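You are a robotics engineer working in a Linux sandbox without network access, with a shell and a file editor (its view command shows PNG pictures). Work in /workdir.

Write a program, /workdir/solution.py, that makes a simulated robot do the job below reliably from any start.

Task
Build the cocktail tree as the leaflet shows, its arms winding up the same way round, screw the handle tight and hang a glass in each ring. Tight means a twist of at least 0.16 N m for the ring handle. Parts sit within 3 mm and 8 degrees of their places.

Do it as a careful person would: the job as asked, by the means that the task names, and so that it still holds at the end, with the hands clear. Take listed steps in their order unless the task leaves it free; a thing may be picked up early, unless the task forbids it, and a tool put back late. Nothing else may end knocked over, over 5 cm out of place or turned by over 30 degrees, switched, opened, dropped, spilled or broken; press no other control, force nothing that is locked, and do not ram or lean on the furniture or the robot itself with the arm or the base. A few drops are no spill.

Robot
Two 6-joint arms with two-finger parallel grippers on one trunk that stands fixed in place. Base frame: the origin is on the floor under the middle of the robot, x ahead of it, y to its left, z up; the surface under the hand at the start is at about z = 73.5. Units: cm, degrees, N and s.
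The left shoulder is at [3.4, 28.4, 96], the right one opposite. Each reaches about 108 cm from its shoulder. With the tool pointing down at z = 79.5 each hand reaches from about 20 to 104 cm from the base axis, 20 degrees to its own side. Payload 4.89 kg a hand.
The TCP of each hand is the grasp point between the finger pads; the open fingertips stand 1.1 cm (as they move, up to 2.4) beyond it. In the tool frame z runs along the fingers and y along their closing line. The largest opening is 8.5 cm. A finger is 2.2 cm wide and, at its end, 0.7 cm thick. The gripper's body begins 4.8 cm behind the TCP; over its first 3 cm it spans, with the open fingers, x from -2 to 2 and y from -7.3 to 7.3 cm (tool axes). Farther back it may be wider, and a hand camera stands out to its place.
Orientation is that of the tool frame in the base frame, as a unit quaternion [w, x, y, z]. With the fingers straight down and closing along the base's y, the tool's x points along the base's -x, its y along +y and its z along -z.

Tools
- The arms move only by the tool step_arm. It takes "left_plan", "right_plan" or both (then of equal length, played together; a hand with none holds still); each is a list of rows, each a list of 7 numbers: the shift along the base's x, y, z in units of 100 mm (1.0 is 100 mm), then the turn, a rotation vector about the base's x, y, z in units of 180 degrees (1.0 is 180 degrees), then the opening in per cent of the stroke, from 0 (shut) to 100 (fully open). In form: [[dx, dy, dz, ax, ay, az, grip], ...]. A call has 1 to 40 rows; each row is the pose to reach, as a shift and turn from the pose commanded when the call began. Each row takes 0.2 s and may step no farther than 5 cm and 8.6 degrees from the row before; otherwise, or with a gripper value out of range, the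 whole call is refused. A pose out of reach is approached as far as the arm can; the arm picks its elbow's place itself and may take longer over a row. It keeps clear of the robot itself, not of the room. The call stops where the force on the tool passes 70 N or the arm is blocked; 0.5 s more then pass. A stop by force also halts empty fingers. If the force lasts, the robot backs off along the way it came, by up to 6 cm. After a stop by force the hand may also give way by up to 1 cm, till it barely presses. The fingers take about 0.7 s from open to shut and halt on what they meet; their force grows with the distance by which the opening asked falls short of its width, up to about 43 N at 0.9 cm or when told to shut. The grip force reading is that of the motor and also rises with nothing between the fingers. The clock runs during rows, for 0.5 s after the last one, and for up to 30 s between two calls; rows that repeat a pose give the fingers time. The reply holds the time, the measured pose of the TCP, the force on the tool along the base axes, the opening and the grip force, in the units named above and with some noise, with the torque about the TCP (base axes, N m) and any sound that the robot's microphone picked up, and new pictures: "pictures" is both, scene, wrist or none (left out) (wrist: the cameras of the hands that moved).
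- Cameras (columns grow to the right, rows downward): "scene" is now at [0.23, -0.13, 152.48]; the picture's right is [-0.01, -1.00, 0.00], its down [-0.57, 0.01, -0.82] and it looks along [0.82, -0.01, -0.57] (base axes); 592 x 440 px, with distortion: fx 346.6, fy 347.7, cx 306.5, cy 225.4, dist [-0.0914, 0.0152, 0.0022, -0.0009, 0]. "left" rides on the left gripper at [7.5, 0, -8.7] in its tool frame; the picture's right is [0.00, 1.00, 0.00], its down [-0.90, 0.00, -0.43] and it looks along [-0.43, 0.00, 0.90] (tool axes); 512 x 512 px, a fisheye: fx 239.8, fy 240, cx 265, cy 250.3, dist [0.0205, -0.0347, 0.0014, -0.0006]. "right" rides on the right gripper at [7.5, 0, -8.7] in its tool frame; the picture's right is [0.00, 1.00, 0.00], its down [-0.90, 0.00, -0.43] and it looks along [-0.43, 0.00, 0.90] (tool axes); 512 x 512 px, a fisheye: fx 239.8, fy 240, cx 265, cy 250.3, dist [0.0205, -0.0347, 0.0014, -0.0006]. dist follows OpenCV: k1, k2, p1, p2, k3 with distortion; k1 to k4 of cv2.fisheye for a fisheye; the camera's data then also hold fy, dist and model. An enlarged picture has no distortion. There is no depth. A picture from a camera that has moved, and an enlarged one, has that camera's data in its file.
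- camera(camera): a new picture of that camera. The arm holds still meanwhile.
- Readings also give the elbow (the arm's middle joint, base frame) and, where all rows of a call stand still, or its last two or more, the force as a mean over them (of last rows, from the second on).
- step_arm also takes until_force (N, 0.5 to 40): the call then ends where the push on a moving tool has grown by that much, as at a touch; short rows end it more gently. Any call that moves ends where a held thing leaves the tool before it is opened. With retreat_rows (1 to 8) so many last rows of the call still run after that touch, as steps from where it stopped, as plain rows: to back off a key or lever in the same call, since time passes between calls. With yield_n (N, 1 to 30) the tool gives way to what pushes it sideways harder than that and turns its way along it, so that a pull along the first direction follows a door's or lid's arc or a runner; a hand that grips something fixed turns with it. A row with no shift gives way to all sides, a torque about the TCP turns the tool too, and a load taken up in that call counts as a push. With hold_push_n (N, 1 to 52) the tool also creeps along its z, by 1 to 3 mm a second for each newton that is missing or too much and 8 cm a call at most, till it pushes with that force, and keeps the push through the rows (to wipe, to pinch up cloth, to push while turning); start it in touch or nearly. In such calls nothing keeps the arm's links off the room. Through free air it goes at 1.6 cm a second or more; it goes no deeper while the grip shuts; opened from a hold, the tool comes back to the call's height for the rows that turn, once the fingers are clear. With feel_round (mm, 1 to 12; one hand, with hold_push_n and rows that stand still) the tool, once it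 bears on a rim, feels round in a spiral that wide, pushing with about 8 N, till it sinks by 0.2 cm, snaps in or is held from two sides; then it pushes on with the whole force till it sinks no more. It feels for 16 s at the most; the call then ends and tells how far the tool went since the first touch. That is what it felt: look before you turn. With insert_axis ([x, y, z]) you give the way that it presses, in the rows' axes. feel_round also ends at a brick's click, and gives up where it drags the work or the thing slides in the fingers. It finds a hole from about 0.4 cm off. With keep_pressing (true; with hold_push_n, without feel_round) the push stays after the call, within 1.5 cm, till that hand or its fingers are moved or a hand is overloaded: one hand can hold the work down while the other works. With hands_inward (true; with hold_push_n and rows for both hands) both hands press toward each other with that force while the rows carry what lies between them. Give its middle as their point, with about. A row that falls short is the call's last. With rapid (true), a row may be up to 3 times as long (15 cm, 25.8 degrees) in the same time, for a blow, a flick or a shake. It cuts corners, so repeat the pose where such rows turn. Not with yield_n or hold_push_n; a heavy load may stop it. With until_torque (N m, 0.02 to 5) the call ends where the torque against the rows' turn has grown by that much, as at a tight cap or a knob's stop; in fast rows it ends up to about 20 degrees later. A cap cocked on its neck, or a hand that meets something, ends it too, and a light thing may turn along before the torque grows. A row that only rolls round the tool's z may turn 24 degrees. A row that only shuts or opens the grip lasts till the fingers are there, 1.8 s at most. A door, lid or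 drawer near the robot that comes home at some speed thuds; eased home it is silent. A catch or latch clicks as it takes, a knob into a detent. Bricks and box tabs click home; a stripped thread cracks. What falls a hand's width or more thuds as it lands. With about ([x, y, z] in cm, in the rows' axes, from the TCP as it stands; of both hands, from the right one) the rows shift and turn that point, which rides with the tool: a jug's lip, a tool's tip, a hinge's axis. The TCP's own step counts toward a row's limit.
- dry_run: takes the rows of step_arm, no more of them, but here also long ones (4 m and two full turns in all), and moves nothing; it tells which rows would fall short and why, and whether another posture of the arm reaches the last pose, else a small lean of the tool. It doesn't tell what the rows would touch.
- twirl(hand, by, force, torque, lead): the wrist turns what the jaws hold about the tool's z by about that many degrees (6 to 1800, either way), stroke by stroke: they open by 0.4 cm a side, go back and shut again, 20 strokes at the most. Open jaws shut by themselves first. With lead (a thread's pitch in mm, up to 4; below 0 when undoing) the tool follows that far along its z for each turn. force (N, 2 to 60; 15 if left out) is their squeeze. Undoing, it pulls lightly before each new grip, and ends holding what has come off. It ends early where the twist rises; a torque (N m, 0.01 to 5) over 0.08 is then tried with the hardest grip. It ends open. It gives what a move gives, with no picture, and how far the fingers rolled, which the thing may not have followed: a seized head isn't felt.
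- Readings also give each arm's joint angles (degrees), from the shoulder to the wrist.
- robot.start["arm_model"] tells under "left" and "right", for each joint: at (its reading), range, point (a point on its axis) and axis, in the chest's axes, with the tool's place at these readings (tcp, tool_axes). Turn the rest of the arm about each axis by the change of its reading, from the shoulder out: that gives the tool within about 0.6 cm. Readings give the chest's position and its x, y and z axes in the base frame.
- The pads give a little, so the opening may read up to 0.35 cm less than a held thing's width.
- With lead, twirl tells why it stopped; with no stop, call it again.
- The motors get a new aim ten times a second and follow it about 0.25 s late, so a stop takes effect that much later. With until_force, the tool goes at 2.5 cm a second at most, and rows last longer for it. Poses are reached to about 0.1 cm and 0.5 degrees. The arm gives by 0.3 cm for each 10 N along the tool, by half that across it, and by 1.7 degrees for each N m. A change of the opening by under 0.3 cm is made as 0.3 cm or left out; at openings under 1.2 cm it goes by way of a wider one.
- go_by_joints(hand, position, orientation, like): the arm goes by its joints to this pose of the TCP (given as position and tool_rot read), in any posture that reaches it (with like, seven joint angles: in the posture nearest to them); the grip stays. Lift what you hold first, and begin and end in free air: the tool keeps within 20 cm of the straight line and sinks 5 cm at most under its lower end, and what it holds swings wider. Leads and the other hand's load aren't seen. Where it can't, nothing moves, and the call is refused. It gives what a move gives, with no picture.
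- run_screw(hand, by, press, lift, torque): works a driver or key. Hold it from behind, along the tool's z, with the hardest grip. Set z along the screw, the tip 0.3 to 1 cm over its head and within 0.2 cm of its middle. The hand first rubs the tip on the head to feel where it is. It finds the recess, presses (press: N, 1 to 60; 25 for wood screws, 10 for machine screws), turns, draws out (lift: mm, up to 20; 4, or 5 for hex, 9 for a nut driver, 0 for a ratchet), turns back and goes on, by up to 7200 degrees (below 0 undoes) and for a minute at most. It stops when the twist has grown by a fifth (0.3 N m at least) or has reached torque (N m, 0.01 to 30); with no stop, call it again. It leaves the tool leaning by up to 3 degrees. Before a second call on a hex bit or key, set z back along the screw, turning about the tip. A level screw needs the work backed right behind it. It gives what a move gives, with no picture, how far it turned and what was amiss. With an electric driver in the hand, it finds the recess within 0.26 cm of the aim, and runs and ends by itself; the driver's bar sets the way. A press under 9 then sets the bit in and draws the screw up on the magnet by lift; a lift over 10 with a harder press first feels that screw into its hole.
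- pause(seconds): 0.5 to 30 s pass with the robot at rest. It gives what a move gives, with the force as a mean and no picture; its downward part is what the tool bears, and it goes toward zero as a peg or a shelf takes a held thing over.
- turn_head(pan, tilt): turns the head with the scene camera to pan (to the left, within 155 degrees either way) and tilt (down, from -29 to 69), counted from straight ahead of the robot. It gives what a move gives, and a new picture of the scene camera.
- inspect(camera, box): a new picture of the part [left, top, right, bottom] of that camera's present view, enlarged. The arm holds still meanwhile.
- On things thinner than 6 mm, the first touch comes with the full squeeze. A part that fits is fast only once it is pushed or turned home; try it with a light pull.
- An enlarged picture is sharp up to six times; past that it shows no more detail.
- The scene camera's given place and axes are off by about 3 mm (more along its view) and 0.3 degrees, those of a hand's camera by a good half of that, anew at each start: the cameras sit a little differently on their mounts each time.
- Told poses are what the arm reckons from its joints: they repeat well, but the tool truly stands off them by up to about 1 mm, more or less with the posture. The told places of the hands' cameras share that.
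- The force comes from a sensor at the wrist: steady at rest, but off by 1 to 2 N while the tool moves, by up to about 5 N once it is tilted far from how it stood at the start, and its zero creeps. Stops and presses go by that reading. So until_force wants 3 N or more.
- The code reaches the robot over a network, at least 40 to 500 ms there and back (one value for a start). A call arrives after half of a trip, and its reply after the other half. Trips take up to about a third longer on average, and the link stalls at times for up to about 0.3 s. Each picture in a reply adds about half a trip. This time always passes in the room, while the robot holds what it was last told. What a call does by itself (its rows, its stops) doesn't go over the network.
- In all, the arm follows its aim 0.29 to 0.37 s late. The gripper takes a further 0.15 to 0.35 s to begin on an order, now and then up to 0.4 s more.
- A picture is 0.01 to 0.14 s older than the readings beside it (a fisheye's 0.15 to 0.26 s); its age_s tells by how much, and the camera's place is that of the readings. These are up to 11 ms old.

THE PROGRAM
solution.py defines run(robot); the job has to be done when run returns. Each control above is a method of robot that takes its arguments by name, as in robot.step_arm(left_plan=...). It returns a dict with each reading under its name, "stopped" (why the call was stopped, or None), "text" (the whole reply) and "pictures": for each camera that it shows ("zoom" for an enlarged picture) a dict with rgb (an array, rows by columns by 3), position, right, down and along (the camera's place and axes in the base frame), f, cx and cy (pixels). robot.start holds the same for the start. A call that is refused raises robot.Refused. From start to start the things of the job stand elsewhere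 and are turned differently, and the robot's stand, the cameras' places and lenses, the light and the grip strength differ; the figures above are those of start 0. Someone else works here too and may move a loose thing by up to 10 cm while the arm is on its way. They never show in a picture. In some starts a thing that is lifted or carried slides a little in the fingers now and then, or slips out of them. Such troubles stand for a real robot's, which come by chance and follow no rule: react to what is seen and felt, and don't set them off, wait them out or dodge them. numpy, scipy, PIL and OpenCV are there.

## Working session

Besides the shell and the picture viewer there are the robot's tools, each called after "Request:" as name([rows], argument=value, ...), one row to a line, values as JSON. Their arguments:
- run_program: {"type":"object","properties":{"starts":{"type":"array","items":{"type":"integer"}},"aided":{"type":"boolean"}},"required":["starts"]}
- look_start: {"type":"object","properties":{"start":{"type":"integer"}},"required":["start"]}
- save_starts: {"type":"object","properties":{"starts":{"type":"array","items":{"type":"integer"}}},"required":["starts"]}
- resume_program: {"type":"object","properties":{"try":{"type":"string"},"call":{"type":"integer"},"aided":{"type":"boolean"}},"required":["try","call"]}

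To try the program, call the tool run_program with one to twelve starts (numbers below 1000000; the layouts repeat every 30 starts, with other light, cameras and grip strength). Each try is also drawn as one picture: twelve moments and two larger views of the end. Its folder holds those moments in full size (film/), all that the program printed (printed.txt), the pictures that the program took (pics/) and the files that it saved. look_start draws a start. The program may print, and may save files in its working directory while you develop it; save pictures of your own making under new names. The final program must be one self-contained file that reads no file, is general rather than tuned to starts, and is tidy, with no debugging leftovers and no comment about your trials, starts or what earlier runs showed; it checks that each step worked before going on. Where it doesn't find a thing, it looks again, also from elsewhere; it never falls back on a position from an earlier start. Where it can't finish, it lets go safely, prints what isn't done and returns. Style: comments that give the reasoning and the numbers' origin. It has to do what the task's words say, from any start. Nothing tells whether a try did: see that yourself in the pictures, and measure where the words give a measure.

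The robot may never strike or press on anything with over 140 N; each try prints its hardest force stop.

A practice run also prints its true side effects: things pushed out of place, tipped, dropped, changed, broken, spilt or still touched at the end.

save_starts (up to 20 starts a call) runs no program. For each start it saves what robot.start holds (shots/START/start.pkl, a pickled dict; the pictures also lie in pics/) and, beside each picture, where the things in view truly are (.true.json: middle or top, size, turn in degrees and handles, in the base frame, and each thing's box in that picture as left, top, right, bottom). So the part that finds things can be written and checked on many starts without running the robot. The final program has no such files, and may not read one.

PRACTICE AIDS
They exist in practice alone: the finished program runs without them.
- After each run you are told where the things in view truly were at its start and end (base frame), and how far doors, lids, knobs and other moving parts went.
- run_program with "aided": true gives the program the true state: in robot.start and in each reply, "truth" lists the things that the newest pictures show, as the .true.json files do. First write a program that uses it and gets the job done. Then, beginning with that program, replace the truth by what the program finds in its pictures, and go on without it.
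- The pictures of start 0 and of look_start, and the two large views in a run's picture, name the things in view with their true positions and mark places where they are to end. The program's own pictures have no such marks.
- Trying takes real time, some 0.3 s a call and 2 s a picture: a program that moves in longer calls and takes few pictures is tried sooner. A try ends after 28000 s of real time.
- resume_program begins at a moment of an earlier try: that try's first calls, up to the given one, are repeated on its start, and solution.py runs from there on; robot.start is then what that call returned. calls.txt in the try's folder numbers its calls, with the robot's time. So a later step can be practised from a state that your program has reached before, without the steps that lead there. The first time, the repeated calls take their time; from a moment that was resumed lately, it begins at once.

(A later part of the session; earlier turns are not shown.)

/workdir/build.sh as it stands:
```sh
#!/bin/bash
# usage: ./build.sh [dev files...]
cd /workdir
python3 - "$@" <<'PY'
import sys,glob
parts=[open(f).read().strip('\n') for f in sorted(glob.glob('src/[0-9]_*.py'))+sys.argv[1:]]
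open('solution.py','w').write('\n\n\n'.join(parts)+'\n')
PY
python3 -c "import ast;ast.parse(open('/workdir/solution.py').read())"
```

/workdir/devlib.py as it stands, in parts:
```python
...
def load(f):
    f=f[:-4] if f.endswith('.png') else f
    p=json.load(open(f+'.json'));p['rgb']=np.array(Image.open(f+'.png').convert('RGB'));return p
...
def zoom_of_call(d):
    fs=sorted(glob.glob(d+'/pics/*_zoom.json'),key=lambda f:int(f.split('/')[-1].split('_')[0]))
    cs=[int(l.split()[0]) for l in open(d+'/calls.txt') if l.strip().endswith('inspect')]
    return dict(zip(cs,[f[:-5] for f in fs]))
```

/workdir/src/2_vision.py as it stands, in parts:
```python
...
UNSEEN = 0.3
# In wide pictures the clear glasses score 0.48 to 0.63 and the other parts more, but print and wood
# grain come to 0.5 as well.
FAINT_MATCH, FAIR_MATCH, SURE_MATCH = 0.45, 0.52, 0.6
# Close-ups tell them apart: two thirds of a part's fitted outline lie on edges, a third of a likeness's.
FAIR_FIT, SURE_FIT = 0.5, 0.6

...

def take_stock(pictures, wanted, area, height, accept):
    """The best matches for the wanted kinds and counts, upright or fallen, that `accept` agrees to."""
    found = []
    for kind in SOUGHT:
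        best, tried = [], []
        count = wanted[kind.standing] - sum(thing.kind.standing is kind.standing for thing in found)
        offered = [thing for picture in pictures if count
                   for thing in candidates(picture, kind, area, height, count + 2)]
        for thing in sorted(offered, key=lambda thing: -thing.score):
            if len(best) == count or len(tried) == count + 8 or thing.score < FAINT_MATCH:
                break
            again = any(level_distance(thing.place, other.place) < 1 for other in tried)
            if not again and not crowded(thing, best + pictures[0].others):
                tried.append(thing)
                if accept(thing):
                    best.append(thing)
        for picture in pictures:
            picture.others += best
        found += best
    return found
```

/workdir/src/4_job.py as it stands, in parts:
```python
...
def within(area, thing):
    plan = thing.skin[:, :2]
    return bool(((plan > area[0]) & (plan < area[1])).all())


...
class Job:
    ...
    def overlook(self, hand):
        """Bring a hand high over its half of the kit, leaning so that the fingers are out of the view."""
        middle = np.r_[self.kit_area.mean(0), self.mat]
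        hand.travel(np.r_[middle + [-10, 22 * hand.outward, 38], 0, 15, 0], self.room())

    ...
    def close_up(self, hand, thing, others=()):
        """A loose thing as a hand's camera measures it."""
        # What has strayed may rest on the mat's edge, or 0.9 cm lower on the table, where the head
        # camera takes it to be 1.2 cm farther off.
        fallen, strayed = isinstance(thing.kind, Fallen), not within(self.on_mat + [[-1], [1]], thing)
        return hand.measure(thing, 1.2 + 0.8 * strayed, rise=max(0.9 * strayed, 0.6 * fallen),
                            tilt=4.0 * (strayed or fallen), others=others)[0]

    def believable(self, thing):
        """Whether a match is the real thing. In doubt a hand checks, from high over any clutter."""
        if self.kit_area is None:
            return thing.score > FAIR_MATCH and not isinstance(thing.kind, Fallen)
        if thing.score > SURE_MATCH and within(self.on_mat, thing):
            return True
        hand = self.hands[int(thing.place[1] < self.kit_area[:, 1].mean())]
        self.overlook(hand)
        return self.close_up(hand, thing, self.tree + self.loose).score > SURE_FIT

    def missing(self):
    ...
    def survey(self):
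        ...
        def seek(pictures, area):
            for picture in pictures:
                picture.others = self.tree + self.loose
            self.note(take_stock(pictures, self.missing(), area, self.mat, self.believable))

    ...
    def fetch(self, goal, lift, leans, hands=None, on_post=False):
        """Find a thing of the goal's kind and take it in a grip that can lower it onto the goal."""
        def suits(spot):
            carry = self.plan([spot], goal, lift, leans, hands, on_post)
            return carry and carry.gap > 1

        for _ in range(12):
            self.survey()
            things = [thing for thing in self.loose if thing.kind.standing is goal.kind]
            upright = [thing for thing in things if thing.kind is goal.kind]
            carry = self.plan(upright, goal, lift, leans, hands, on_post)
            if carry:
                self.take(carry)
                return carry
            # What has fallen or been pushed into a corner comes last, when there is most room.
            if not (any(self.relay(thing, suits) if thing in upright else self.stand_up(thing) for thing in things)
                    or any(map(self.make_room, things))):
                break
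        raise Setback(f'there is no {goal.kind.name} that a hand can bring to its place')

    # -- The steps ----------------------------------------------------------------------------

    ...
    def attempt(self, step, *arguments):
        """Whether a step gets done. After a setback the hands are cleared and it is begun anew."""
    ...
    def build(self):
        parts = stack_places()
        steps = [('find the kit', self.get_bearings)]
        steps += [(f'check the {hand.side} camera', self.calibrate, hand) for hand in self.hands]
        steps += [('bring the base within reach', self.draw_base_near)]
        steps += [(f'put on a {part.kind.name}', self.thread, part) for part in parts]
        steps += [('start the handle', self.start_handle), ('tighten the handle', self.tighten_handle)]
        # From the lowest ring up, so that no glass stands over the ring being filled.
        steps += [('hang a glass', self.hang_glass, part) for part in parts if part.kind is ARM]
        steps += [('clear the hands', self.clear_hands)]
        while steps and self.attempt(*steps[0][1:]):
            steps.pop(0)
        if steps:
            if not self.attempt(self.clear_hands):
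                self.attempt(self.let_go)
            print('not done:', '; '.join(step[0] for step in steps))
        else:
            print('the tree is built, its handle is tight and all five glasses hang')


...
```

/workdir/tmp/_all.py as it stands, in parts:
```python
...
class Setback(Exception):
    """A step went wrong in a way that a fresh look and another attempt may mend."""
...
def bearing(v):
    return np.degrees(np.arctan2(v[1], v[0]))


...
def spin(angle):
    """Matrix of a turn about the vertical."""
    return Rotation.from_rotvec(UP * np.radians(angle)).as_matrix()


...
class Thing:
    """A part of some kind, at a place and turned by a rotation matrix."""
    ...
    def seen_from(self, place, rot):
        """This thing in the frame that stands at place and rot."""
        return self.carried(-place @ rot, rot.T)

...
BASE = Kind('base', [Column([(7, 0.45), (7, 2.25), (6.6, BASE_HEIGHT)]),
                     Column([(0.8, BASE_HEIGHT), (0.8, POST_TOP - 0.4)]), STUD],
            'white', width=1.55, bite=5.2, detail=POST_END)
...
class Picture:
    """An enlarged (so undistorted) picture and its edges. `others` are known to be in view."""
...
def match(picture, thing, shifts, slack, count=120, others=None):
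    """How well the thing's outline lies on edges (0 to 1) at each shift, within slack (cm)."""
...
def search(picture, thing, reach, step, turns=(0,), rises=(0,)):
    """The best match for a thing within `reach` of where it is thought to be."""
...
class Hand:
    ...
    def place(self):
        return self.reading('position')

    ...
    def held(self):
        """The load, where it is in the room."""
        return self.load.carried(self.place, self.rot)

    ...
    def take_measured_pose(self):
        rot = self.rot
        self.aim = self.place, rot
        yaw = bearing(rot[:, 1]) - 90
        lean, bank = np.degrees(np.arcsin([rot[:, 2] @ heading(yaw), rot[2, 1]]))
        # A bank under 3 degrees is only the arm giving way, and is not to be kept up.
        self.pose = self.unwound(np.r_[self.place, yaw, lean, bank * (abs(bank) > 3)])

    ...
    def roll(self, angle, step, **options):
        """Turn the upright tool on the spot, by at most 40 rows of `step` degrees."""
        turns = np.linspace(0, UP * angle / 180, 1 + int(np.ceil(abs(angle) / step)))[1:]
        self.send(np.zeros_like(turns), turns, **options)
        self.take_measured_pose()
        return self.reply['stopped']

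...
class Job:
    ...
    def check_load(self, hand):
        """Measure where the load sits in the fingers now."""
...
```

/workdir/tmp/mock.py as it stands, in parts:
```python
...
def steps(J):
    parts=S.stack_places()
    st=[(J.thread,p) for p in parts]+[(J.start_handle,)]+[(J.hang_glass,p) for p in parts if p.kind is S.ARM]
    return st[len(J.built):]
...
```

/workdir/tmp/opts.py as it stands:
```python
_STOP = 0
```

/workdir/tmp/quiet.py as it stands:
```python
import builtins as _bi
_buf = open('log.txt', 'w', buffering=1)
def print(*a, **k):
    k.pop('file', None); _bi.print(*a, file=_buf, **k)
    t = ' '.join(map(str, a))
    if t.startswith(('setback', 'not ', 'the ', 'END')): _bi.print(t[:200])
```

```bash
cd /workdir && python3 - <<'EOF'
def edit(p,pairs):
    s=open(p).read()
    for old,new in pairs:
        assert s.count(old)==1,old
        s=s.replace(old,new)
    open(p,'w').write(s)
edit('src/2_vision.py',[
("""# In wide pictures the clear glasses score 0.48 to 0.63 and the other parts more, but print and wood
# grain come to 0.5 as well.
""","""# In wide pictures a clear glass scores 0.5 to 0.65 and the other parts more, but print and wood
# grain come to 0.5 as well.
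"""),
("""# Close-ups tell them apart: two thirds of a part's fitted outline lie on edges, a third of a likeness's.
""","""# Close-ups tell them apart: over two thirds of a part's fitted outline lie on edges, of a likeness's
# seldom a half.
"""),
('''def take_stock(pictures, wanted, area, height, accept):
    """The best matches for the wanted kinds and counts, upright or fallen, that `accept` agrees to."""
''','''def take_stock(pictures, wanted, area, height, verify):
    """The best matches for the wanted kinds and counts, upright or fallen, as `verify` returns them."""
'''),
("""                if accept(thing):
                    best.append(thing)
""","""                best += filter(None, [verify(thing)])
"""),
])
edit('src/4_job.py',[
('''    def believable(self, thing):
        """Whether a match is the real thing. In doubt a hand checks, from high over any clutter."""
        if self.kit_area is None:
            return thing.score > FAIR_MATCH and not isinstance(thing.kind, Fallen)
        if thing.score > SURE_MATCH and within(self.on_mat, thing):
            return True
        hand = self.hands[int(thing.place[1] < self.kit_area[:, 1].mean())]
        self.overlook(hand)
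        return self.close_up(hand, thing, self.tree + self.loose).score > SURE_FIT
''','''    def verify(self, thing):
        """The real thing behind a match, or None. In doubt a hand checks, from high over any clutter."""
        if self.kit_area is None:
            return thing if thing.score > FAIR_MATCH and not isinstance(thing.kind, Fallen) else None
        if thing.score > SURE_MATCH and within(self.on_mat, thing):
            return thing
        hand = self.hands[int(thing.place[1] < self.kit_area[:, 1].mean())]
        self.overlook(hand)
        seen = self.close_up(hand, thing, self.tree + self.loose)
        return seen if seen.score > SURE_FIT else None
'''),
("self.mat, self.believable))","self.mat, self.verify))"),
("""                break
        raise Setback(f'there is no {goal.kind.name} that a hand can bring to its place')
""","""                break
        # They may have been mistaken, so the next survey is to seek them afresh.
        self.loose = [thing for thing in self.loose if thing not in things]
        raise Setback(f'there is no {goal.kind.name} that a hand can bring to its place')
"""),
("""        steps += [('clear the hands', self.clear_hands)]
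        while steps and self.attempt(*steps[0][1:]):
            steps.pop(0)
        if steps:
            if not self.attempt(self.clear_hands):
                self.attempt(self.let_go)
            print('not done:', '; '.join(step[0] for step in steps))
""","""        while steps and self.attempt(*steps[0][1:]):
            steps.pop(0)
        undone = [step[0] for step in steps]
        if not (self.attempt(self.clear_hands) or self.attempt(self.let_go)):
            undone.append('clear the hands')
        if undone:
            print('not done:', '; '.join(undone))
"""),
])
EOF
grep -n "believable" -r src dev_hook.py tmp/mock.py tmp/m[4-7].py; sed -n '80,140p' dev_hook.py; cat mkdev.sh; cat tmp/m7.py | head -30
```

```text
Job.take = _take2
def _enc(o):
    if isinstance(o, Thing) and isinstance(o.kind, Fallen):
        r = Rotation.from_matrix(o.kind.inside.rot).as_euler('zyz', degrees=True)
        return ('T', (o.kind.standing.name, r[1], r[0]), o.place.tolist(), o.rot.tolist())
    if isinstance(o, Thing): return ('T', o.kind.name, o.place.tolist(), o.rot.tolist())
    if isinstance(o, Hand): return ('H', o.side)
    if isinstance(o, list): return [_enc(x) for x in o]
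    if isinstance(o, dict) and 'rgb' in o: return {**o, 'rgb': o['rgb'].shape}
    return o
def _dec(o, job):
    if isinstance(o, tuple) and isinstance(o[0], str) and o[0] == 'T': return Thing(_KINDS[o[1]] if isinstance(o[1], str) else Fallen(_KINDS[o[1][0]], *o[1][1:]), o[2], np.array(o[3]))
    if isinstance(o, tuple) and isinstance(o[0], str) and o[0] == 'H': return job.hands[o[1] == 'right']
    if isinstance(o, list): return [_dec(x, job) for x in o]
    if isinstance(o, dict) and 'rgb' in o: return {**o, 'rgb': np.zeros(o['rgb'], np.uint8)}
    return o
_HF = ('load', 'opening', 'aim', 'pose', 'lens', 'camera_place', 'camera_axes', 'mount_error')
def _checkpoint(job):
    st = dict(job={k: _enc(v) for k, v in vars(job).items() if k not in ('robot', 'hands')}, hands=[{k: _enc(getattr(h, k)) for k in _HF} for h in job.hands], calls=_D['calls'], n=_D['n'])
    open('ck_%03d.pkl' % _D['calls'], 'wb').write(_pickle.dumps(st))
_attempt = Job.attempt
_RESUME = globals().get('_RESUME')
def _attempt2(self, step, *a):
    _D['n'] += 1
    if _RESUME and _D['n'] <= _D['skip']: return True
    print('STEP %d %s %s  [call %d, clock %.0f, real %.0f]' % (_D['n'], step.__name__, ' '.join(getattr(getattr(x, 'kind', None), 'name', getattr(x, 'side', '')) for x in a), _D['calls'], _D['clock'], _time.time() - _D['t0']))
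    r = _attempt(self, step, *a)
    if step.__name__ == 'calibrate': print('  mount', a[0].mount_error, 'mat %.2f' % self.mat, 'head', self.head_error)
    if r: _checkpoint(self)
    if _D['n'] == globals().get('_STOP'): raise SystemExit
    return r
Job.attempt = _attempt2
_init = Job.__init__
def _init2(self, robot):
    if _RESUME:
        st = _pickle.loads(_b64.b64decode(_RESUME))
        robot.start = dict(robot.start); robot.start['pictures'] = {s: _dec(h['lens'], None) for s, h in zip(('left', 'right'), st['hands'])}
    _init(self, robot); _D['job'] = self
    if _RESUME:
        if 'kit_area' not in st['job']: st['job']['kit_area'] = np.array(st['job'].pop('on_mat', [[67.5, -32.7], [95.5, 50.5]])) + [[-2], [2]]
        for k, v in st['job'].items(): setattr(self, k, _dec(v, self))
        self.area = np.array(self.area)
        if not self.pegs: self.pegs = [Thing(PEG, [69.8, 43.4, self.mat])]
        for h, d in zip(self.hands, st['hands']):
            for k, v in d.items(): setattr(h, k, _dec(v, self))
            h.pose = np.r_[h.pose, 0][:6]
        _D['calls'], _D['skip'] = st['calls'], st['n']
Job.__init__ = _init2
_run = run
def run(robot):
    try: _run(_Proxy(robot))
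    except SystemExit: pass
    except Exception: _tb.print_exc(file=_sys.stdout)
    print('END calls %d clock %.0f real %.0f' % (_D['calls'], _D['clock'], _time.time() - _D['t0']))
#!/bin/bash
# usage: ./mkdev.sh [stop_step|0] [checkpoint.pkl] [extra dev file]
cd /workdir
echo "_STOP = ${1:-0}" > tmp/opts.py
if [ -n "$2" ] && [ "$2" != "-" ]; then echo "_RESUME = '$(base64 -w0 $2)'" >> tmp/opts.py; fi
./build.sh tmp/opts.py tmp/quiet.py dev_hook.py $3
import sys;sys.path.insert(0,'/workdir/tmp')
import mock;from mock import *
mock.ROUTES=False
for ck in sys.argv[1:]:
    J=load_job(ck);t=time.time();r=finish(J);print(r,' | '.join(LOG),'%.0fs'%(time.time()-t),flush=True)
```

```bash
cd /workdir && python3 tmp/m7.py runs/036_start62/ck_045.pkl 2>&1 | cut -c1-900; ls runs/036_start62/ck_0*; ./mkdev.sh 0 -
```

```text
ok r:sle(91,-4) l-52 b0 g3.0 | r:arm(82,23) l-52 b0 g1.6 | r:spa(83,-4) l-52 b0 g1.4 | l:arm(88,38) l-52 b0 g2.2 | r:spa(76,-10) l-34 b0 g2.1 | l:arm(91,23) l-34 b0 g2.5 | r:spa(76,-4) l-34 b0 g3.0 | l:arm(79,38) l-20 b0 g3.0 | l:spa(83,-11) l-20 b0 g1.8 | l:arm(73,23) l-20 b0 g3.0 | r:col(90,-11) l-20 b0 g2.2 | l:han(70,44) l0 b0 g2.1 | r:gla(91,-28) l15 b0 g2.0 | r:gla(91,-18) l15 b0 g2.0 | r:gla(81,-29) l45 b0 g1.5 | l:gla(81,-19) l30 b0 g1.5 | l:gla(72,-23) l15 b0 g2.0 4s
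runs/036_start62/ck_007.pkl
runs/036_start62/ck_022.pkl
runs/036_start62/ck_035.pkl
runs/036_start62/ck_045.pkl
runs/036_start62/ck_062.pkl
runs/036_start62/ck_081.pkl
runs/036_start62/ck_098.pkl
```

Request:
run_program(starts=[63,67])

```text
start 63: the program ran to its end; ended at 961 s after 413 calls; force stops 0; side effects: none; picture: runs/038_start63/film.png
truly, at the start (base frame, cm): long sleeve middle [90.3, -4.5, 78.1], turned -90.0 degrees; ring arm middle [90.8, 27.2, 75.4], turned 90.0 degrees; cordial glass middle [90.8, -18.0, 79.4], turned -90.0 degrees; short spacer middle [82.8, -4.0, 74.9], turned -90.0 degrees; ring arm middle [81.8, 27.2, 75.4], turned 90.0 degrees; cordial glass middle [90.8, -28.0, 79.4], turned -90.0 degrees; short spacer middle [75.8, -4.0, 74.9], turned -90.0 degrees; ring arm middle [72.8, 27.2, 75.4], turned 90.0 degrees; cordial glass middle [81.3, -18.5, 79.4], turned -90.0 degrees; short spacer middle [75.8, -10.5, 74.9], turned -90.0 degrees; ring arm middle [87.8, 42.2, 75.4], turned 90.0 degrees; cordial glass middle [81.3, -28.5, 79.4], turned -90.0 degrees; short spacer middle [82.8, -10.5, 74.9], turned -90.0 degrees; ring arm middle [78.8, 42.2, 75.4], turned 90.0 degrees; cordial glass middle [72.3, -23.0, 79.4], turned -90.0 degrees; top collar middle [90.3, -11.0, 74.8], turned -90.0 degrees
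truly, at the end (base frame, cm): long sleeve middle [83.9, 10.5, 80.8], turned -83.0 degrees; ring arm middle [87.6, 7.5, 91.5], turned -39.0 degrees; cordial glass middle [80.7, 2.7, 86.0], turned -71.0 degrees; short spacer middle [83.9, 10.5, 87.0], turned -88.0 degrees; ring arm middle [79.2, 11.0, 85.5], turned 174.0 degrees; cordial glass middle [75.5, 11.4, 83.0], turned -59.0 degrees; short spacer middle [83.9, 10.5, 93.0], turned -87.0 degrees; ring arm middle [82.9, 15.1, 97.5], turned 103.0 degrees; cordial glass middle [82.0, 18.8, 95.0], turned -65.0 degrees; short spacer middle [84.0, 10.5, 90.0], turned -69.0 degrees; ring arm middle [82.1, 6.1, 88.5], turned -112.0 degrees; cordial glass middle [90.5, 5.1, 89.0], turned 28.0 degrees; short spacer middle [83.9, 10.5, 96.0], turned -40.0 degrees; ring arm middle [87.9, 13.0, 94.5], turned 32.0 degrees; cordial glass middle [91.1, 15.1, 92.0], turned -59.0 degrees; top collar middle [84.0, 10.5, 98.9], turned -35.0 degrees
the tree is built, its handle is tight and all five glasses hang
END calls 413 clock 960 real 1685

start 67: the program ran to its end; ended at 988 s after 420 calls; force stops 0; side effects: none; picture: runs/038_start67/film.png
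truly, at the start (base frame, cm): long sleeve middle [90.3, -4.5, 78.1], turned -90.0 degrees; ring arm middle [90.8, 27.2, 75.4], turned 90.0 degrees; cordial glass middle [90.8, -18.0, 79.4], turned -90.0 degrees; short spacer middle [82.8, -4.0, 74.9], turned -90.0 degrees; ring arm middle [81.8, 27.2, 75.4], turned 90.0 degrees; cordial glass middle [90.8, -28.0, 79.4], turned -90.0 degrees; short spacer middle [75.8, -4.0, 74.9], turned -90.0 degrees; ring arm middle [72.8, 27.2, 75.4], turned 90.0 degrees; cordial glass middle [81.3, -18.5, 79.4], turned -90.0 degrees; short spacer middle [75.8, -10.5, 74.9], turned -90.0 degrees; ring arm middle [87.8, 42.2, 75.4], turned 90.0 degrees; cordial glass middle [81.3, -28.5, 79.4], turned -90.0 degrees; short spacer middle [82.8, -10.5, 74.9], turned -90.0 degrees; ring arm middle [78.8, 42.2, 75.4], turned 90.0 degrees; cordial glass middle [72.3, -23.0, 79.4], turned -90.0 degrees; top collar middle [90.3, -11.0, 74.8], turned -90.0 degrees
truly, at the end (base frame, cm): long sleeve middle [83.4, 10.8, 80.8], turned -82.0 degrees; ring arm middle [87.0, 7.8, 91.5], turned -40.0 degrees; cordial glass middle [80.2, 2.9, 86.0], turned -73.0 degrees; short spacer middle [83.4, 10.8, 87.0], turned -87.0 degrees; ring arm middle [78.7, 11.0, 85.5], turned 177.0 degrees; cordial glass middle [74.9, 11.3, 83.0], turned -31.0 degrees; short spacer middle [83.4, 10.8, 96.0], turned -88.0 degrees; ring arm middle [82.3, 15.4, 97.5], turned 103.0 degrees; cordial glass middle [90.6, 15.2, 92.0], turned -112.0 degrees; short spacer middle [83.4, 10.8, 93.0], turned -60.0 degrees; ring arm middle [81.6, 6.4, 88.5], turned -111.0 degrees; cordial glass middle [89.9, 5.4, 89.0], turned 35.0 degrees; short spacer middle [83.4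, 10.8, 90.0], turned -85.0 degrees; ring arm middle [87.4, 13.3, 94.5], turned 31.0 degrees; cordial glass middle [81.4, 19.0, 95.0], turned -61.0 degrees; top collar middle [83.3, 10.8, 98.9], turned 20.0 degrees
the tree is built, its handle is tight and all five glasses hang
END calls 420 clock 988 real 1761
```

```bash
cd /workdir && python3 - <<'EOF'
import devlib,json,numpy as np
d='runs/037_start63'
Z=devlib.zoom_of_call(d)
print([ (c,int(json.load(open(f+'.json'))['position'][2])) for c,f in Z.items() if 415<c<520 and not 117<json.load(open(f+'.json'))['position'][2]<121])
EOF
grep -n "STEP 2[0-9]\|STEP 19" runs/038_start63/log.txt; grep -h "SEE glass\|LOAD glass" runs/038_start6[37]/log.txt | cut -c1-150 | head -24
```

```text
[(418, 151), (419, 151), (420, 151), (472, 89), (477, 103), (478, 103), (483, 99), (485, 151), (486, 151), (487, 151)]
329:STEP 19 hang_glass ring arm  [call 344, clock 819, real 1509]
347:STEP 20 hang_glass ring arm  [call 361, clock 850, real 1548]
365:STEP 21 hang_glass ring arm  [call 378, clock 883, real 1594]
383:STEP 22 hang_glass ring arm  [call 395, clock 920, real 1638]
401:STEP 23 clear_hands   [call 412, clock 957, real 1682]
  c333 SEE glass [ 90.95 -28.11  74.42] yaw -0.0 tilt 0.0 score 0.80 moved [-0.02  0.15  0.  ] -0.0 truth-err 
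  c338 SEE glass [75.65 11.08 86.58] yaw 29.7 tilt 0.4 score 0.84 moved [ 0.03 -0.01  0.04] 0.0 truth-err 
      LOAD glass shift [-0.04 -0.01 -0.03] turn [-0. -0. -0.] held [75.65 11.08 86.57] err 
  c344 SEE glass [75.57 11.41 78.07] yaw 0.0 tilt 0.6 score 0.77 moved [ 0.08  0.05 -0.16] 0.0 truth-err 
  c350 SEE glass [ 90.94 -18.11  74.42] yaw -0.0 tilt 0.0 score 0.84 moved [-0.09  0.12  0.  ] 0.0 truth-err 
  c355 SEE glass [80.8   2.45 89.61] yaw 18.1 tilt 0.2 score 0.77 moved [ 0.02 -0.09  0.01] 0.0 truth-err 
      LOAD glass shift [ 0.05 -0.07 -0.02] turn [-0. -0. -0.] held [80.81  2.45 89.61] err 
  c361 SEE glass [80.65  2.62 81.11] yaw 0.0 tilt 0.4 score 0.75 moved [ 0.02  0.11 -0.07] 0.0 truth-err 
  c367 SEE glass [ 81.46 -28.59  74.42] yaw -0.0 tilt 0.0 score 0.80 moved [-0.09  0.16 -0.  ] 0.0 truth-err 
  c372 SEE glass [90.81  5.01 92.54] yaw 120.2 tilt 0.4 score 0.74 moved [0.22 0.07 0.  ] 0.0 truth-err 
      LOAD glass shift [-0.13 -0.15  0.12] turn [-0.  0. -0.] held [90.81  5.02 92.55] err 
  c378 SEE glass [90.52  4.65 84.03] yaw -0.0 tilt 0.7 score 0.85 moved [ 0.07 -0.21 -0.1 ] -0.0 truth-err 
  c384 SEE glass [ 72.33 -23.15  74.42] yaw -0.0 tilt 0.0 score 0.89 moved [-0.21  0.01 -0.  ] -0.0 truth-err 
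  c389 SEE glass [91.3  14.8  95.46] yaw 30.2 tilt 0.4 score 0.88 moved [ 0.01 -0.09 -0.04] 0.0 truth-err 
      LOAD glass shift [ 0.02 -0.09  0.04] turn [-0.  0. -0.] held [91.28 14.79 95.46] err 
  c395 SEE glass [91.24 14.68 87.01] yaw -0.0 tilt 0.0 score 0.83 moved [ 0.09 -0.   -0.07] -0.0 truth-err 
  c401 SEE glass [ 81.34 -18.63  74.42] yaw -0.0 tilt 0.0 score 0.87 moved [-0.2   0.08 -0.  ] -0.0 truth-err 
  c406 SEE glass [82.21 18.63 98.55] yaw 24.1 tilt 0.2 score 0.73 moved [ 0.07 -0.11 -0.04] 0.0 truth-err 
      LOAD glass shift [-0.12 -0.06  0.13] turn [-0.  0. -0.] held [82.27 18.61 98.54] err 
  c412 SEE glass [81.94 18.6  90.  ] yaw -0.0 tilt 1.0 score 0.78 moved [-0.19 -0.01 -0.06] -0.0 truth-err 
  c326 SEE glass [ 90.6  -28.06  74.32] yaw -0.0 tilt 0.0 score 0.88 moved [-0.27  0.23  0.  ] -0.0 truth-err 
  c331 SEE glass [74.88 11.44 86.5 ] yaw 53.9 tilt 0.8 score 0.78 moved [-0.09 -0.01  0.02] -0.0 truth-err 
      LOAD glass shift [ 0.09 -0.01 -0.03] turn [ 0. -0.  0.] held [74.88 11.43 86.49] err 
  c337 SEE glass [74.78 11.2  77.94] yaw -0.0 tilt 0.6 score 0.81 moved [ 0.13  0.08 -0.14] -0.0 truth-err 
```

```bash
cd /workdir && cat > tmp/x7.py <<'EOF'
_init3 = Job.__init__
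def _init4(self, robot):
    _init3(self, robot)
    for h in self.hands: h.take_measured_pose()
    self.loose = []
    self.base = Thing(BASE, [83.6, 10.45, self.mat], spin(177.5))
Job.__init__ = _init4
EOF
./mkdev.sh 0 runs/038_start63/ck_378.pkl tmp/x7.py && sed -n '483,485p' runs/037_start63/calls.txt
```

```text
483 1083.8 s inspect
484 1088.5 s step_arm
485 1088.6 s inspect
```

Request:
resume_program(try="037_start63", call=484)

```text
start 63: the program ran to its end; ended at 1324 s after 119 calls; force stops 0; side effects: none; picture: runs/039_start63/film.png
truly, at the start (base frame, cm): long sleeve middle [90.3, -4.5, 78.1], turned -90.0 degrees; ring arm middle [90.8, 27.2, 75.4], turned 90.0 degrees; cordial glass middle [90.8, -18.0, 79.4], turned -90.0 degrees; short spacer middle [82.8, -4.0, 74.9], turned -90.0 degrees; ring arm middle [81.8, 27.2, 75.4], turned 90.0 degrees; cordial glass middle [90.8, -28.0, 79.4], turned -90.0 degrees; short spacer middle [75.8, -4.0, 74.9], turned -90.0 degrees; ring arm middle [72.8, 27.2, 75.4], turned 90.0 degrees; cordial glass middle [81.3, -18.5, 79.4], turned -90.0 degrees; short spacer middle [75.8, -10.5, 74.9], turned -90.0 degrees; ring arm middle [87.8, 42.2, 75.4], turned 90.0 degrees; cordial glass middle [81.3, -28.5, 79.4], turned -90.0 degrees; short spacer middle [82.8, -10.5, 74.9], turned -90.0 degrees; ring arm middle [78.8, 42.2, 75.4], turned 90.0 degrees; cordial glass middle [72.3, -23.0, 79.4], turned -90.0 degrees; top collar middle [90.3, -11.0, 74.8], turned -90.0 degrees
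truly, at the end (base frame, cm): long sleeve middle [83.6, 10.5, 80.8], turned -80.0 degrees; ring arm middle [87.4, 7.5, 91.5], turned -38.0 degrees; cordial glass middle [80.6, 2.5, 86.0], turned -72.0 degrees; short spacer middle [83.6, 10.4, 87.0], turned -86.0 degrees; ring arm middle [78.9, 10.7, 85.5], turned 177.0 degrees; cordial glass middle [75.2, 10.9, 83.0], turned -60.0 degrees; short spacer middle [83.7, 10.5, 93.0], turned -86.0 degrees; ring arm middle [82.5, 15.0, 97.5], turned 103.0 degrees; cordial glass middle [90.3, 5.2, 89.0], turned -81.0 degrees; short spacer middle [83.6, 10.4, 90.0], turned -69.0 degrees; ring arm middle [82.0, 6.0, 88.5], turned -111.0 degrees; cordial glass middle [81.6, 18.6, 95.0], turned 19.0 degrees; short spacer middle [83.7, 10.4, 96.0], turned -80.0 degrees; ring arm middle [87.6, 13.0, 94.5], turned 32.0 degrees; cordial glass middle [90.8, 15.0, 92.0], turned -60.0 degrees; top collar middle [83.6, 10.4, 98.9], turned -41.0 degrees
the tree is built, its handle is tight and all five glasses hang
END calls 497 clock 1324 real 1809
```

```bash
cd /workdir; cp -r src tmp/src_039; grep "STEP\|SEE\|TAKE\|STOCK\|LOAD\|SOUND\|setback\|not seen" runs/039_start63/log.txt | sed 's/truth-err//' | cut -c1-140 | head -70
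```

```text
STEP 21 hang_glass ring arm  [call 378, clock 0, real 1518]
  c383 SEE glass [104.05  31.44  75.62] yaw -0.0 tilt 0.7 score 0.32 moved [ 1.09 -0.02  1.2 ] -0.0  
  c385 SEE fallen glass [101.49  22.17  73.6 ] yaw 92.6 tilt 0.1 score 0.34 moved [-1.1  -0.79 -0.81] -7.1  
  c387 SEE fallen glass [99.44 29.14 73.86] yaw -156.9 tilt 0.1 score 0.28 moved [-1.43 -1.88 -0.56] 0.9  
  c403 SEE glass [101.01  13.94  74.89] yaw 0.0 tilt 0.9 score 0.33 moved [-0.45  1.95  0.47] 0.0  
  c405 SEE glass [106.46 -27.65  75.64] yaw 0.0 tilt 2.0 score 0.30 moved [2.   0.46 1.22] 0.0  
  c407 SEE glass [99.25 31.01 74.79] yaw -0.0 tilt 0.4 score 0.25 moved [ 2.64 -0.75  0.37] -0.0  
  c409 SEE glass [100.65  13.13  74.72] yaw 0.0 tilt 0.4 score 0.26 moved [-1.12 -0.59  0.3 ] 0.0  
  c411 SEE fallen glass [102.63  15.89  75.28] yaw -150.0 tilt 0.6 score 0.37 moved [-0.71 -0.54  0.86] 7.8  
  c413 SEE fallen glass [101.28  10.33  75.66] yaw -164.2 tilt 0.6 score 0.25 moved [ 0.98 -0.32  1.24] 0.5  
  c415 SEE fallen glass [101.76  38.03  74.46] yaw 99.3 tilt 0.6 score 0.56 moved [-0.03  0.02  0.04] -3.0  
  c417 SEE fallen glass [100.67   9.19  74.57] yaw -107.8 tilt 0.4 score 0.45 moved [-0.1   0.05  0.15] 0.0  
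  c419 SEE fallen glass [ 77.75 -43.19  74.9 ] yaw -165.9 tilt 0.0 score 0.16 moved [-2.05 -1.9   0.48] -1.0  
  c421 SEE fallen glass [100.47 -40.62  73.94] yaw -129.2 tilt 4.1 score 0.56 moved [ 0.24  0.55 -0.48] 0.8  
  c423 SEE fallen glass [ 88.68 -29.58  74.27] yaw -162.5 tilt 5.6 score 0.68 moved [ 0.   -0.04 -0.15] -3.3  
  c425 STOCK 113.4s kept 0 (min 1.00) new: gla(72.5,-23.2,-0|0.65) Fgla(88.7,-29.6,-163|0.68)
      TAKE left glass [ 72.54 -23.17  74.42] -> glass [90.69 15.14 87.02] lean 30 bank 0 yaw 252->282 gap 1.5
  c427 SEE glass [ 72.36 -23.08  74.42] yaw 0.0 tilt 0.0 score 0.85 moved [-0.19  0.09 -0.  ] 0.0  
  c432 SEE glass [90.63 14.92 95.49] yaw 29.6 tilt 0.5 score 0.86 moved [-0.01 -0.22 -0.04] -0.0  
      LOAD glass shift [-0.17 -0.04  0.16] turn [ 0. -0.  0.] held [90.65 14.9  95.48] err 
  c433 SEE ring [90.78 14.97 93.6 ] yaw 177.5 tilt 0.0 score 0.58 moved [ 0.1  -0.17  0.03] 0.0  
  c439 SEE glass [90.77 14.91 95.61] yaw 29.6 tilt 1.1 score 0.85 moved [-0.02  0.02  0.02] 0.0  
      LOAD glass shift [ 0.03  0.02 -0.03] turn [-0. -0. -0.] held [90.79 14.93 95.6 ] err 
  c440 SEE ring [90.79 14.98 93.64] yaw 177.5 tilt 0.0 score 0.59 moved [0.01 0.01 0.05] 0.0  
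  c446 SEE glass [90.7  14.95 95.61] yaw 29.6 tilt 0.8 score 0.85 moved [-0.09 -0.   -0.01] 0.0  
      LOAD glass shift [ 0.04 -0.05  0.  ] turn [-0. -0. -0.] held [90.74 14.98 95.6 ] err 
  c447 SEE ring [90.76 15.   93.64] yaw 177.5 tilt 0.0 score 0.59 moved [-0.03  0.02 -0.01] 0.0  
  c452 SEE glass [90.68 14.93 86.99] yaw -0.0 tilt 1.0 score 0.75 moved [-0.1   0.08 -0.1 ] -0.0  
STEP 22 hang_glass ring arm  [call 452, clock 1221, real 1691]
  c456 STOCK 4.7s kept 1 (min 0.54) new: 
      TAKE right fallen glass [ 88.68 -29.65  74.27] -> fallen glass [ 83.02 -28.04  74.42] lean 0 bank 0 yaw 18->360 gap 2.3
  c458 SEE fallen glass [ 88.62 -29.47  74.34] yaw -162.5 tilt 5.6 score 0.76 moved [-0.06  0.18  0.07] -0.3  
  c469 STOCK 4.3s kept 1 (min 0.59) new: 
      TAKE left fallen glass [ 82.93 -28.13  74.42] -> glass [ 83.02 -28.04  74.42] lean -42 bank 27 yaw 180->324 gap 2.5
  c472 SEE fallen glass [ 82.98 -28.13  74.22] yaw -179.6 tilt 0.4 score 0.88 moved [ 0.06 -0.   -0.2 ] 0.6  
  c483 STOCK 5.7s kept 1 (min 0.66) new: 
      TAKE right glass [ 82.94 -28.54  74.42] -> glass [81.33 18.64 90.02] lean 45 bank 0 yaw 324->354 gap 1.8
  c485 SEE glass [ 82.82 -28.38  74.42] yaw 54.3 tilt 0.0 score 0.76 moved [-0.12  0.17 -0.  ] -0.0  
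  c490 SEE glass [81.36 18.56 98.54] yaw 83.9 tilt 0.5 score 0.80 moved [ 0.08 -0.07 -0.02] -0.0  
      LOAD glass shift [-0.03 -0.06  0.05] turn [0. 0. 0.] held [81.33 18.57 98.54] err 
  c491 SEE ring [81.7  18.67 96.65] yaw 177.5 tilt 0.0 score 0.68 moved [0.38 0.03 0.09] 0.0  
  c496 SEE glass [81.64 18.4  90.14] yaw -0.0 tilt 2.3 score 0.83 moved [-0.06 -0.28  0.04] -0.0  
STEP 23 clear_hands   [call 496, clock 1318, real 1806]
```

```bash
cd /workdir && python3 - <<'EOF'
import glob,re,collections
import numpy as np
rows=[]
for f in sorted(glob.glob('runs/03[2689]_start*/log.txt')):
    T=open(f).read()
    for blk in T.split('STEP ')[1:]:
        name=blk.split()[1]
        for part in blk.split('TAKE ')[1:]:
            h=part.split('\n')[0]
            m=re.match(r'(\w+) (.*?) \[.*-> (.*?) \[(.*?)\] lean (\S+)',h)
            n=part.count('LOAD ')
            if n: rows.append((f[5:16],m[2],m[1],int(m[5]),round(float(m[4].split()[2])),n))
c=collections.defaultdict(list)
for r in rows: c[r[1]].append(r[5])
for k,v in c.items(): print(k,len(v),collections.Counter(v))
print([r for r in rows if r[5]>1 and r[1]=='glass'])
EOF
grep -A22 "c433 SEE ring" runs/039_start63/log.txt | grep -v "SEE\|LOAD" | cut -c1-175 | head -16
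```

```text
long sleeve 15 Counter({1: 15})
ring arm 75 Counter({1: 75})
short spacer 60 Counter({1: 60})
top collar 15 Counter({1: 15})
ring handle 15 Counter({1: 12, 2: 2, 4: 1})
glass 76 Counter({1: 74, 3: 2})
[('038_start67', 'glass', 'right', 45, 84, 3), ('039_start63', 'glass', 'left', 30, 87, 3)]
  c434 l [ 90.74  15.37 105.88 -78.    30.3    0.  ] n1  e[-0.05  0.03 -0.01] F[-0.5 -1.1 -1.3] T[ 0.1  -0.06  0.  ] w5.40/22 
  c435 l [ 90.74  15.37  96.83 -78.    30.3    0.  ] n12 {'until_force': 4.0} e[-0.04  0.02  7.46] F[-0.5 -1.2  0.3] T[ 0.16 -0.07  0.04] w5.40/21 stopped in row 4 (left hand)
  c436 l [ 90.74  15.37  96.83 -78.    30.3    0.  ] n10 {'until_force': 4.0} e[-0.06  0.02  7.46] F[-0.2 -1.1  0.4] T[ 0.13 -0.08  0.01] w5.40/22 stopped in row 2 (left hand)
  c437 l [ 90.74  15.37 105.88 -78.    30.3    0.  ] n1  e[ 0.06 -0.03 -0.08] F[-0.3 -1.7 -1.7] T[ 0.14 -0.05  0.01] w5.40/21 
  c438 l [ 90.74  15.37 105.88 -78.    30.3    0.  ] n4  e[ 0.05 -0.01 -0.01] F[-0.4 -1.5 -1.6] T[ 0.12 -0.05  0.  ] w5.40/22 
  c441 l [ 90.73  15.34 105.91 -78.    30.3    0.  ] n1  e[0.07 0.03 0.01] F[-0.2 -1.3 -1.4] T[ 0.11 -0.02 -0.01] w5.40/21 
  c442 l [ 90.73  15.34  96.86 -78.    30.3    0.  ] n12 {'until_force': 4.0} e[-0.03 -0.04  7.49] F[-1.  -1.  -1.6] T[ 0.07 -0.13  0.04] w5.40/22 stopped in row 4 (left hand)
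  c443 l [ 90.73  15.34  96.86 -78.    30.3    0.  ] n10 {'until_force': 4.0} e[-0.05 -0.04  7.46] F[-0.6 -1.5 -1.2] T[ 0.1  -0.11  0.03] w5.40/22 stopped in row 2 (left hand)
  c444 l [ 90.73  15.34 105.91 -78.    30.3    0.  ] n1  e[ 0.03 -0.01 -0.06] F[-0.6 -1.3 -1.6] T[ 0.12 -0.06  0.01] w5.40/21 
  c445 l [ 90.73  15.34 105.91 -78.    30.3    0.  ] n4  e[ 0.02 -0.01 -0.02] F[-0.6 -1.5 -1.8] T[ 0.1  -0.08  0.03] w5.40/22 
  c448 l [ 90.78  15.18 105.93 -78.    30.3    0.  ] n1  e[0.03 0.04 0.  ] F[-0.8 -0.9 -1.6] T[ 0.05 -0.11  0.01] w5.40/21 
  c449 l [ 90.78  15.18  96.88 -78.    30.3    0.  ] n12 {'until_force': 4.0} e[-0.03 -0.02  0.35] F[-1.1 -1.1  0.1] T[ 0.1  -0.11  0.04] w5.40/21 stopped in row 12 (left hand
  c450 l [ 90.75  15.16  97.23 -77.75  30.51  -0.  ] n2  e[0. 0. 0.] F[-0.8 -1.3 -0.4] T[ 0.15 -0.09  0.04] w7.60/0 
  c451 l [ 90.11  18.17 102.99 -77.75  30.51   0.  ] n3  e[0.05 0.07 0.07] F[-0.3 -1.2 -0.8] T[ 0.09 -0.04 -0.02] w7.60/0 
STEP 22 hang_glass ring arm  [call 452, clock 1221, real 1691]
```

```bash
cd /workdir && cat > tmp/gbias.py <<'EOF'
import sys,time,re,types; sys.path.insert(0,'/workdir/tmp')
from gfit import *
O=types.ModuleType('O'); exec('\n\n'.join(open(f).read() for f in sorted(glob.glob('tmp/src_037/[0-9]_*.py'))),O.__dict__)
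JO=O.Job(R)
items=[]
for d in sorted(glob.glob('runs/03[268]_start*')):
    Z=devlib.zoom_of_call(d); T=open(d+'/log.txt').read()
    mounts=[np.array(m.split(),float) for m in re.findall(r'mount \[(.*?)\]',T)]
    for part in T.split('TAKE ')[1:]:
        h=re.match(r'(\w+) glass \[.*-> glass \[(.*?)\] lean (\S+)',part)
        m=re.search(r'c(\d+) SEE glass \[(.*?)\].*moved \[(.*?)\].*\n\s+LOAD.*\n\s+c(\d+) SEE ring \[(.*?)\].*moved \[(.*?)\]',part)
        if h and m: 
            v=lambda s:np.array(s.split(),float)
            items.append((Z[int(m[1])],Z[int(m[4])],h[1]=='right',mounts[h[1]=='right'],v(m[2])-v(m[3]),v(m[5]),int(h[3]),v(m[6])[2],part.count('LOAD')))
def fit(M,Jb,it):
    f,fr,side,mount,exp,ring,lean=it[:7]; Hh=Jb.hands[int(side)]; shot=devlib.load(f)
    rot=np.array([shot[a] for a in('right','down','along')]).T@Hh.camera_axes; place=np.array(shot['position'])-rot@Hh.camera_place
    Hh.reply={Hh.side+'_position':place,Hh.side+'_tool_rot':np.roll(Rotation.from_matrix(rot).as_quat(),1),Hh.side+'_width':5.3}
    Hh.look=lambda point,radius,others=():M.Picture(shot,rot@mount,others)
    Hh.load=M.Thing(M.GLASS,exp).seen_from(place,rot); Jb.check_load(Hh)
    yaw=M.bearing(rot[:,1])-90
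    return (Hh.held.place-exp)@M.spin(yaw)
def one(it): return np.r_[fit(O,JO,it),fit(S,J,it)]
if __name__=='__main__':
    with Pool(2) as P: r=np.array(P.map(one,items))
    L=np.array([it[6] for it in items])
    for l in sorted(set(L)):
        x=r[L==l]; mad=lambda a:1.48*np.median(abs(a-np.median(a,0)),0)
        print('lean',l,len(x),'old',np.median(x[:,:3],0),mad(x[:,:3]),'new',np.median(x[:,3:],0),mad(x[:,3:]),'diff',np.median(x[:,3:]-x[:,:3],0),mad(x[:,3:]-x[:,:3]))
    print('ring dz',np.median([it[7] for it in items]),np.std([it[7] for it in items]))
    print([(it[0][5:16],x.round(2)) for it,x in zip(items,r) if it[8]>1])
EOF
python3 tmp/gbias.py
```

```text
lean 15 41 old [-0.03 -0.03  0.03] [0.07 0.09 0.04] new [ 0.02 -0.02  0.01] [0.09 0.08 0.03] diff [ 0.06  0.   -0.03] [0.01 0.01 0.01]
lean 30 16 old [ 0.14 -0.06  0.  ] [0.09 0.04 0.07] new [ 0.22 -0.05 -0.03] [0.1  0.05 0.07] diff [ 0.09 -0.   -0.03] [0.02 0.01 0.01]
lean 45 17 old [ 0.05 -0.04 -0.  ] [0.19 0.06 0.04] new [ 0.13 -0.03  0.  ] [0.2  0.05 0.03] diff [ 0.11  0.   -0.01] [0.01 0.   0.01]
ring dz 0.11 0.04304451803930367
[('038_start67', array([-0.08,  0.17,  0.04,  0.03,  0.17,  0.03]))]
```

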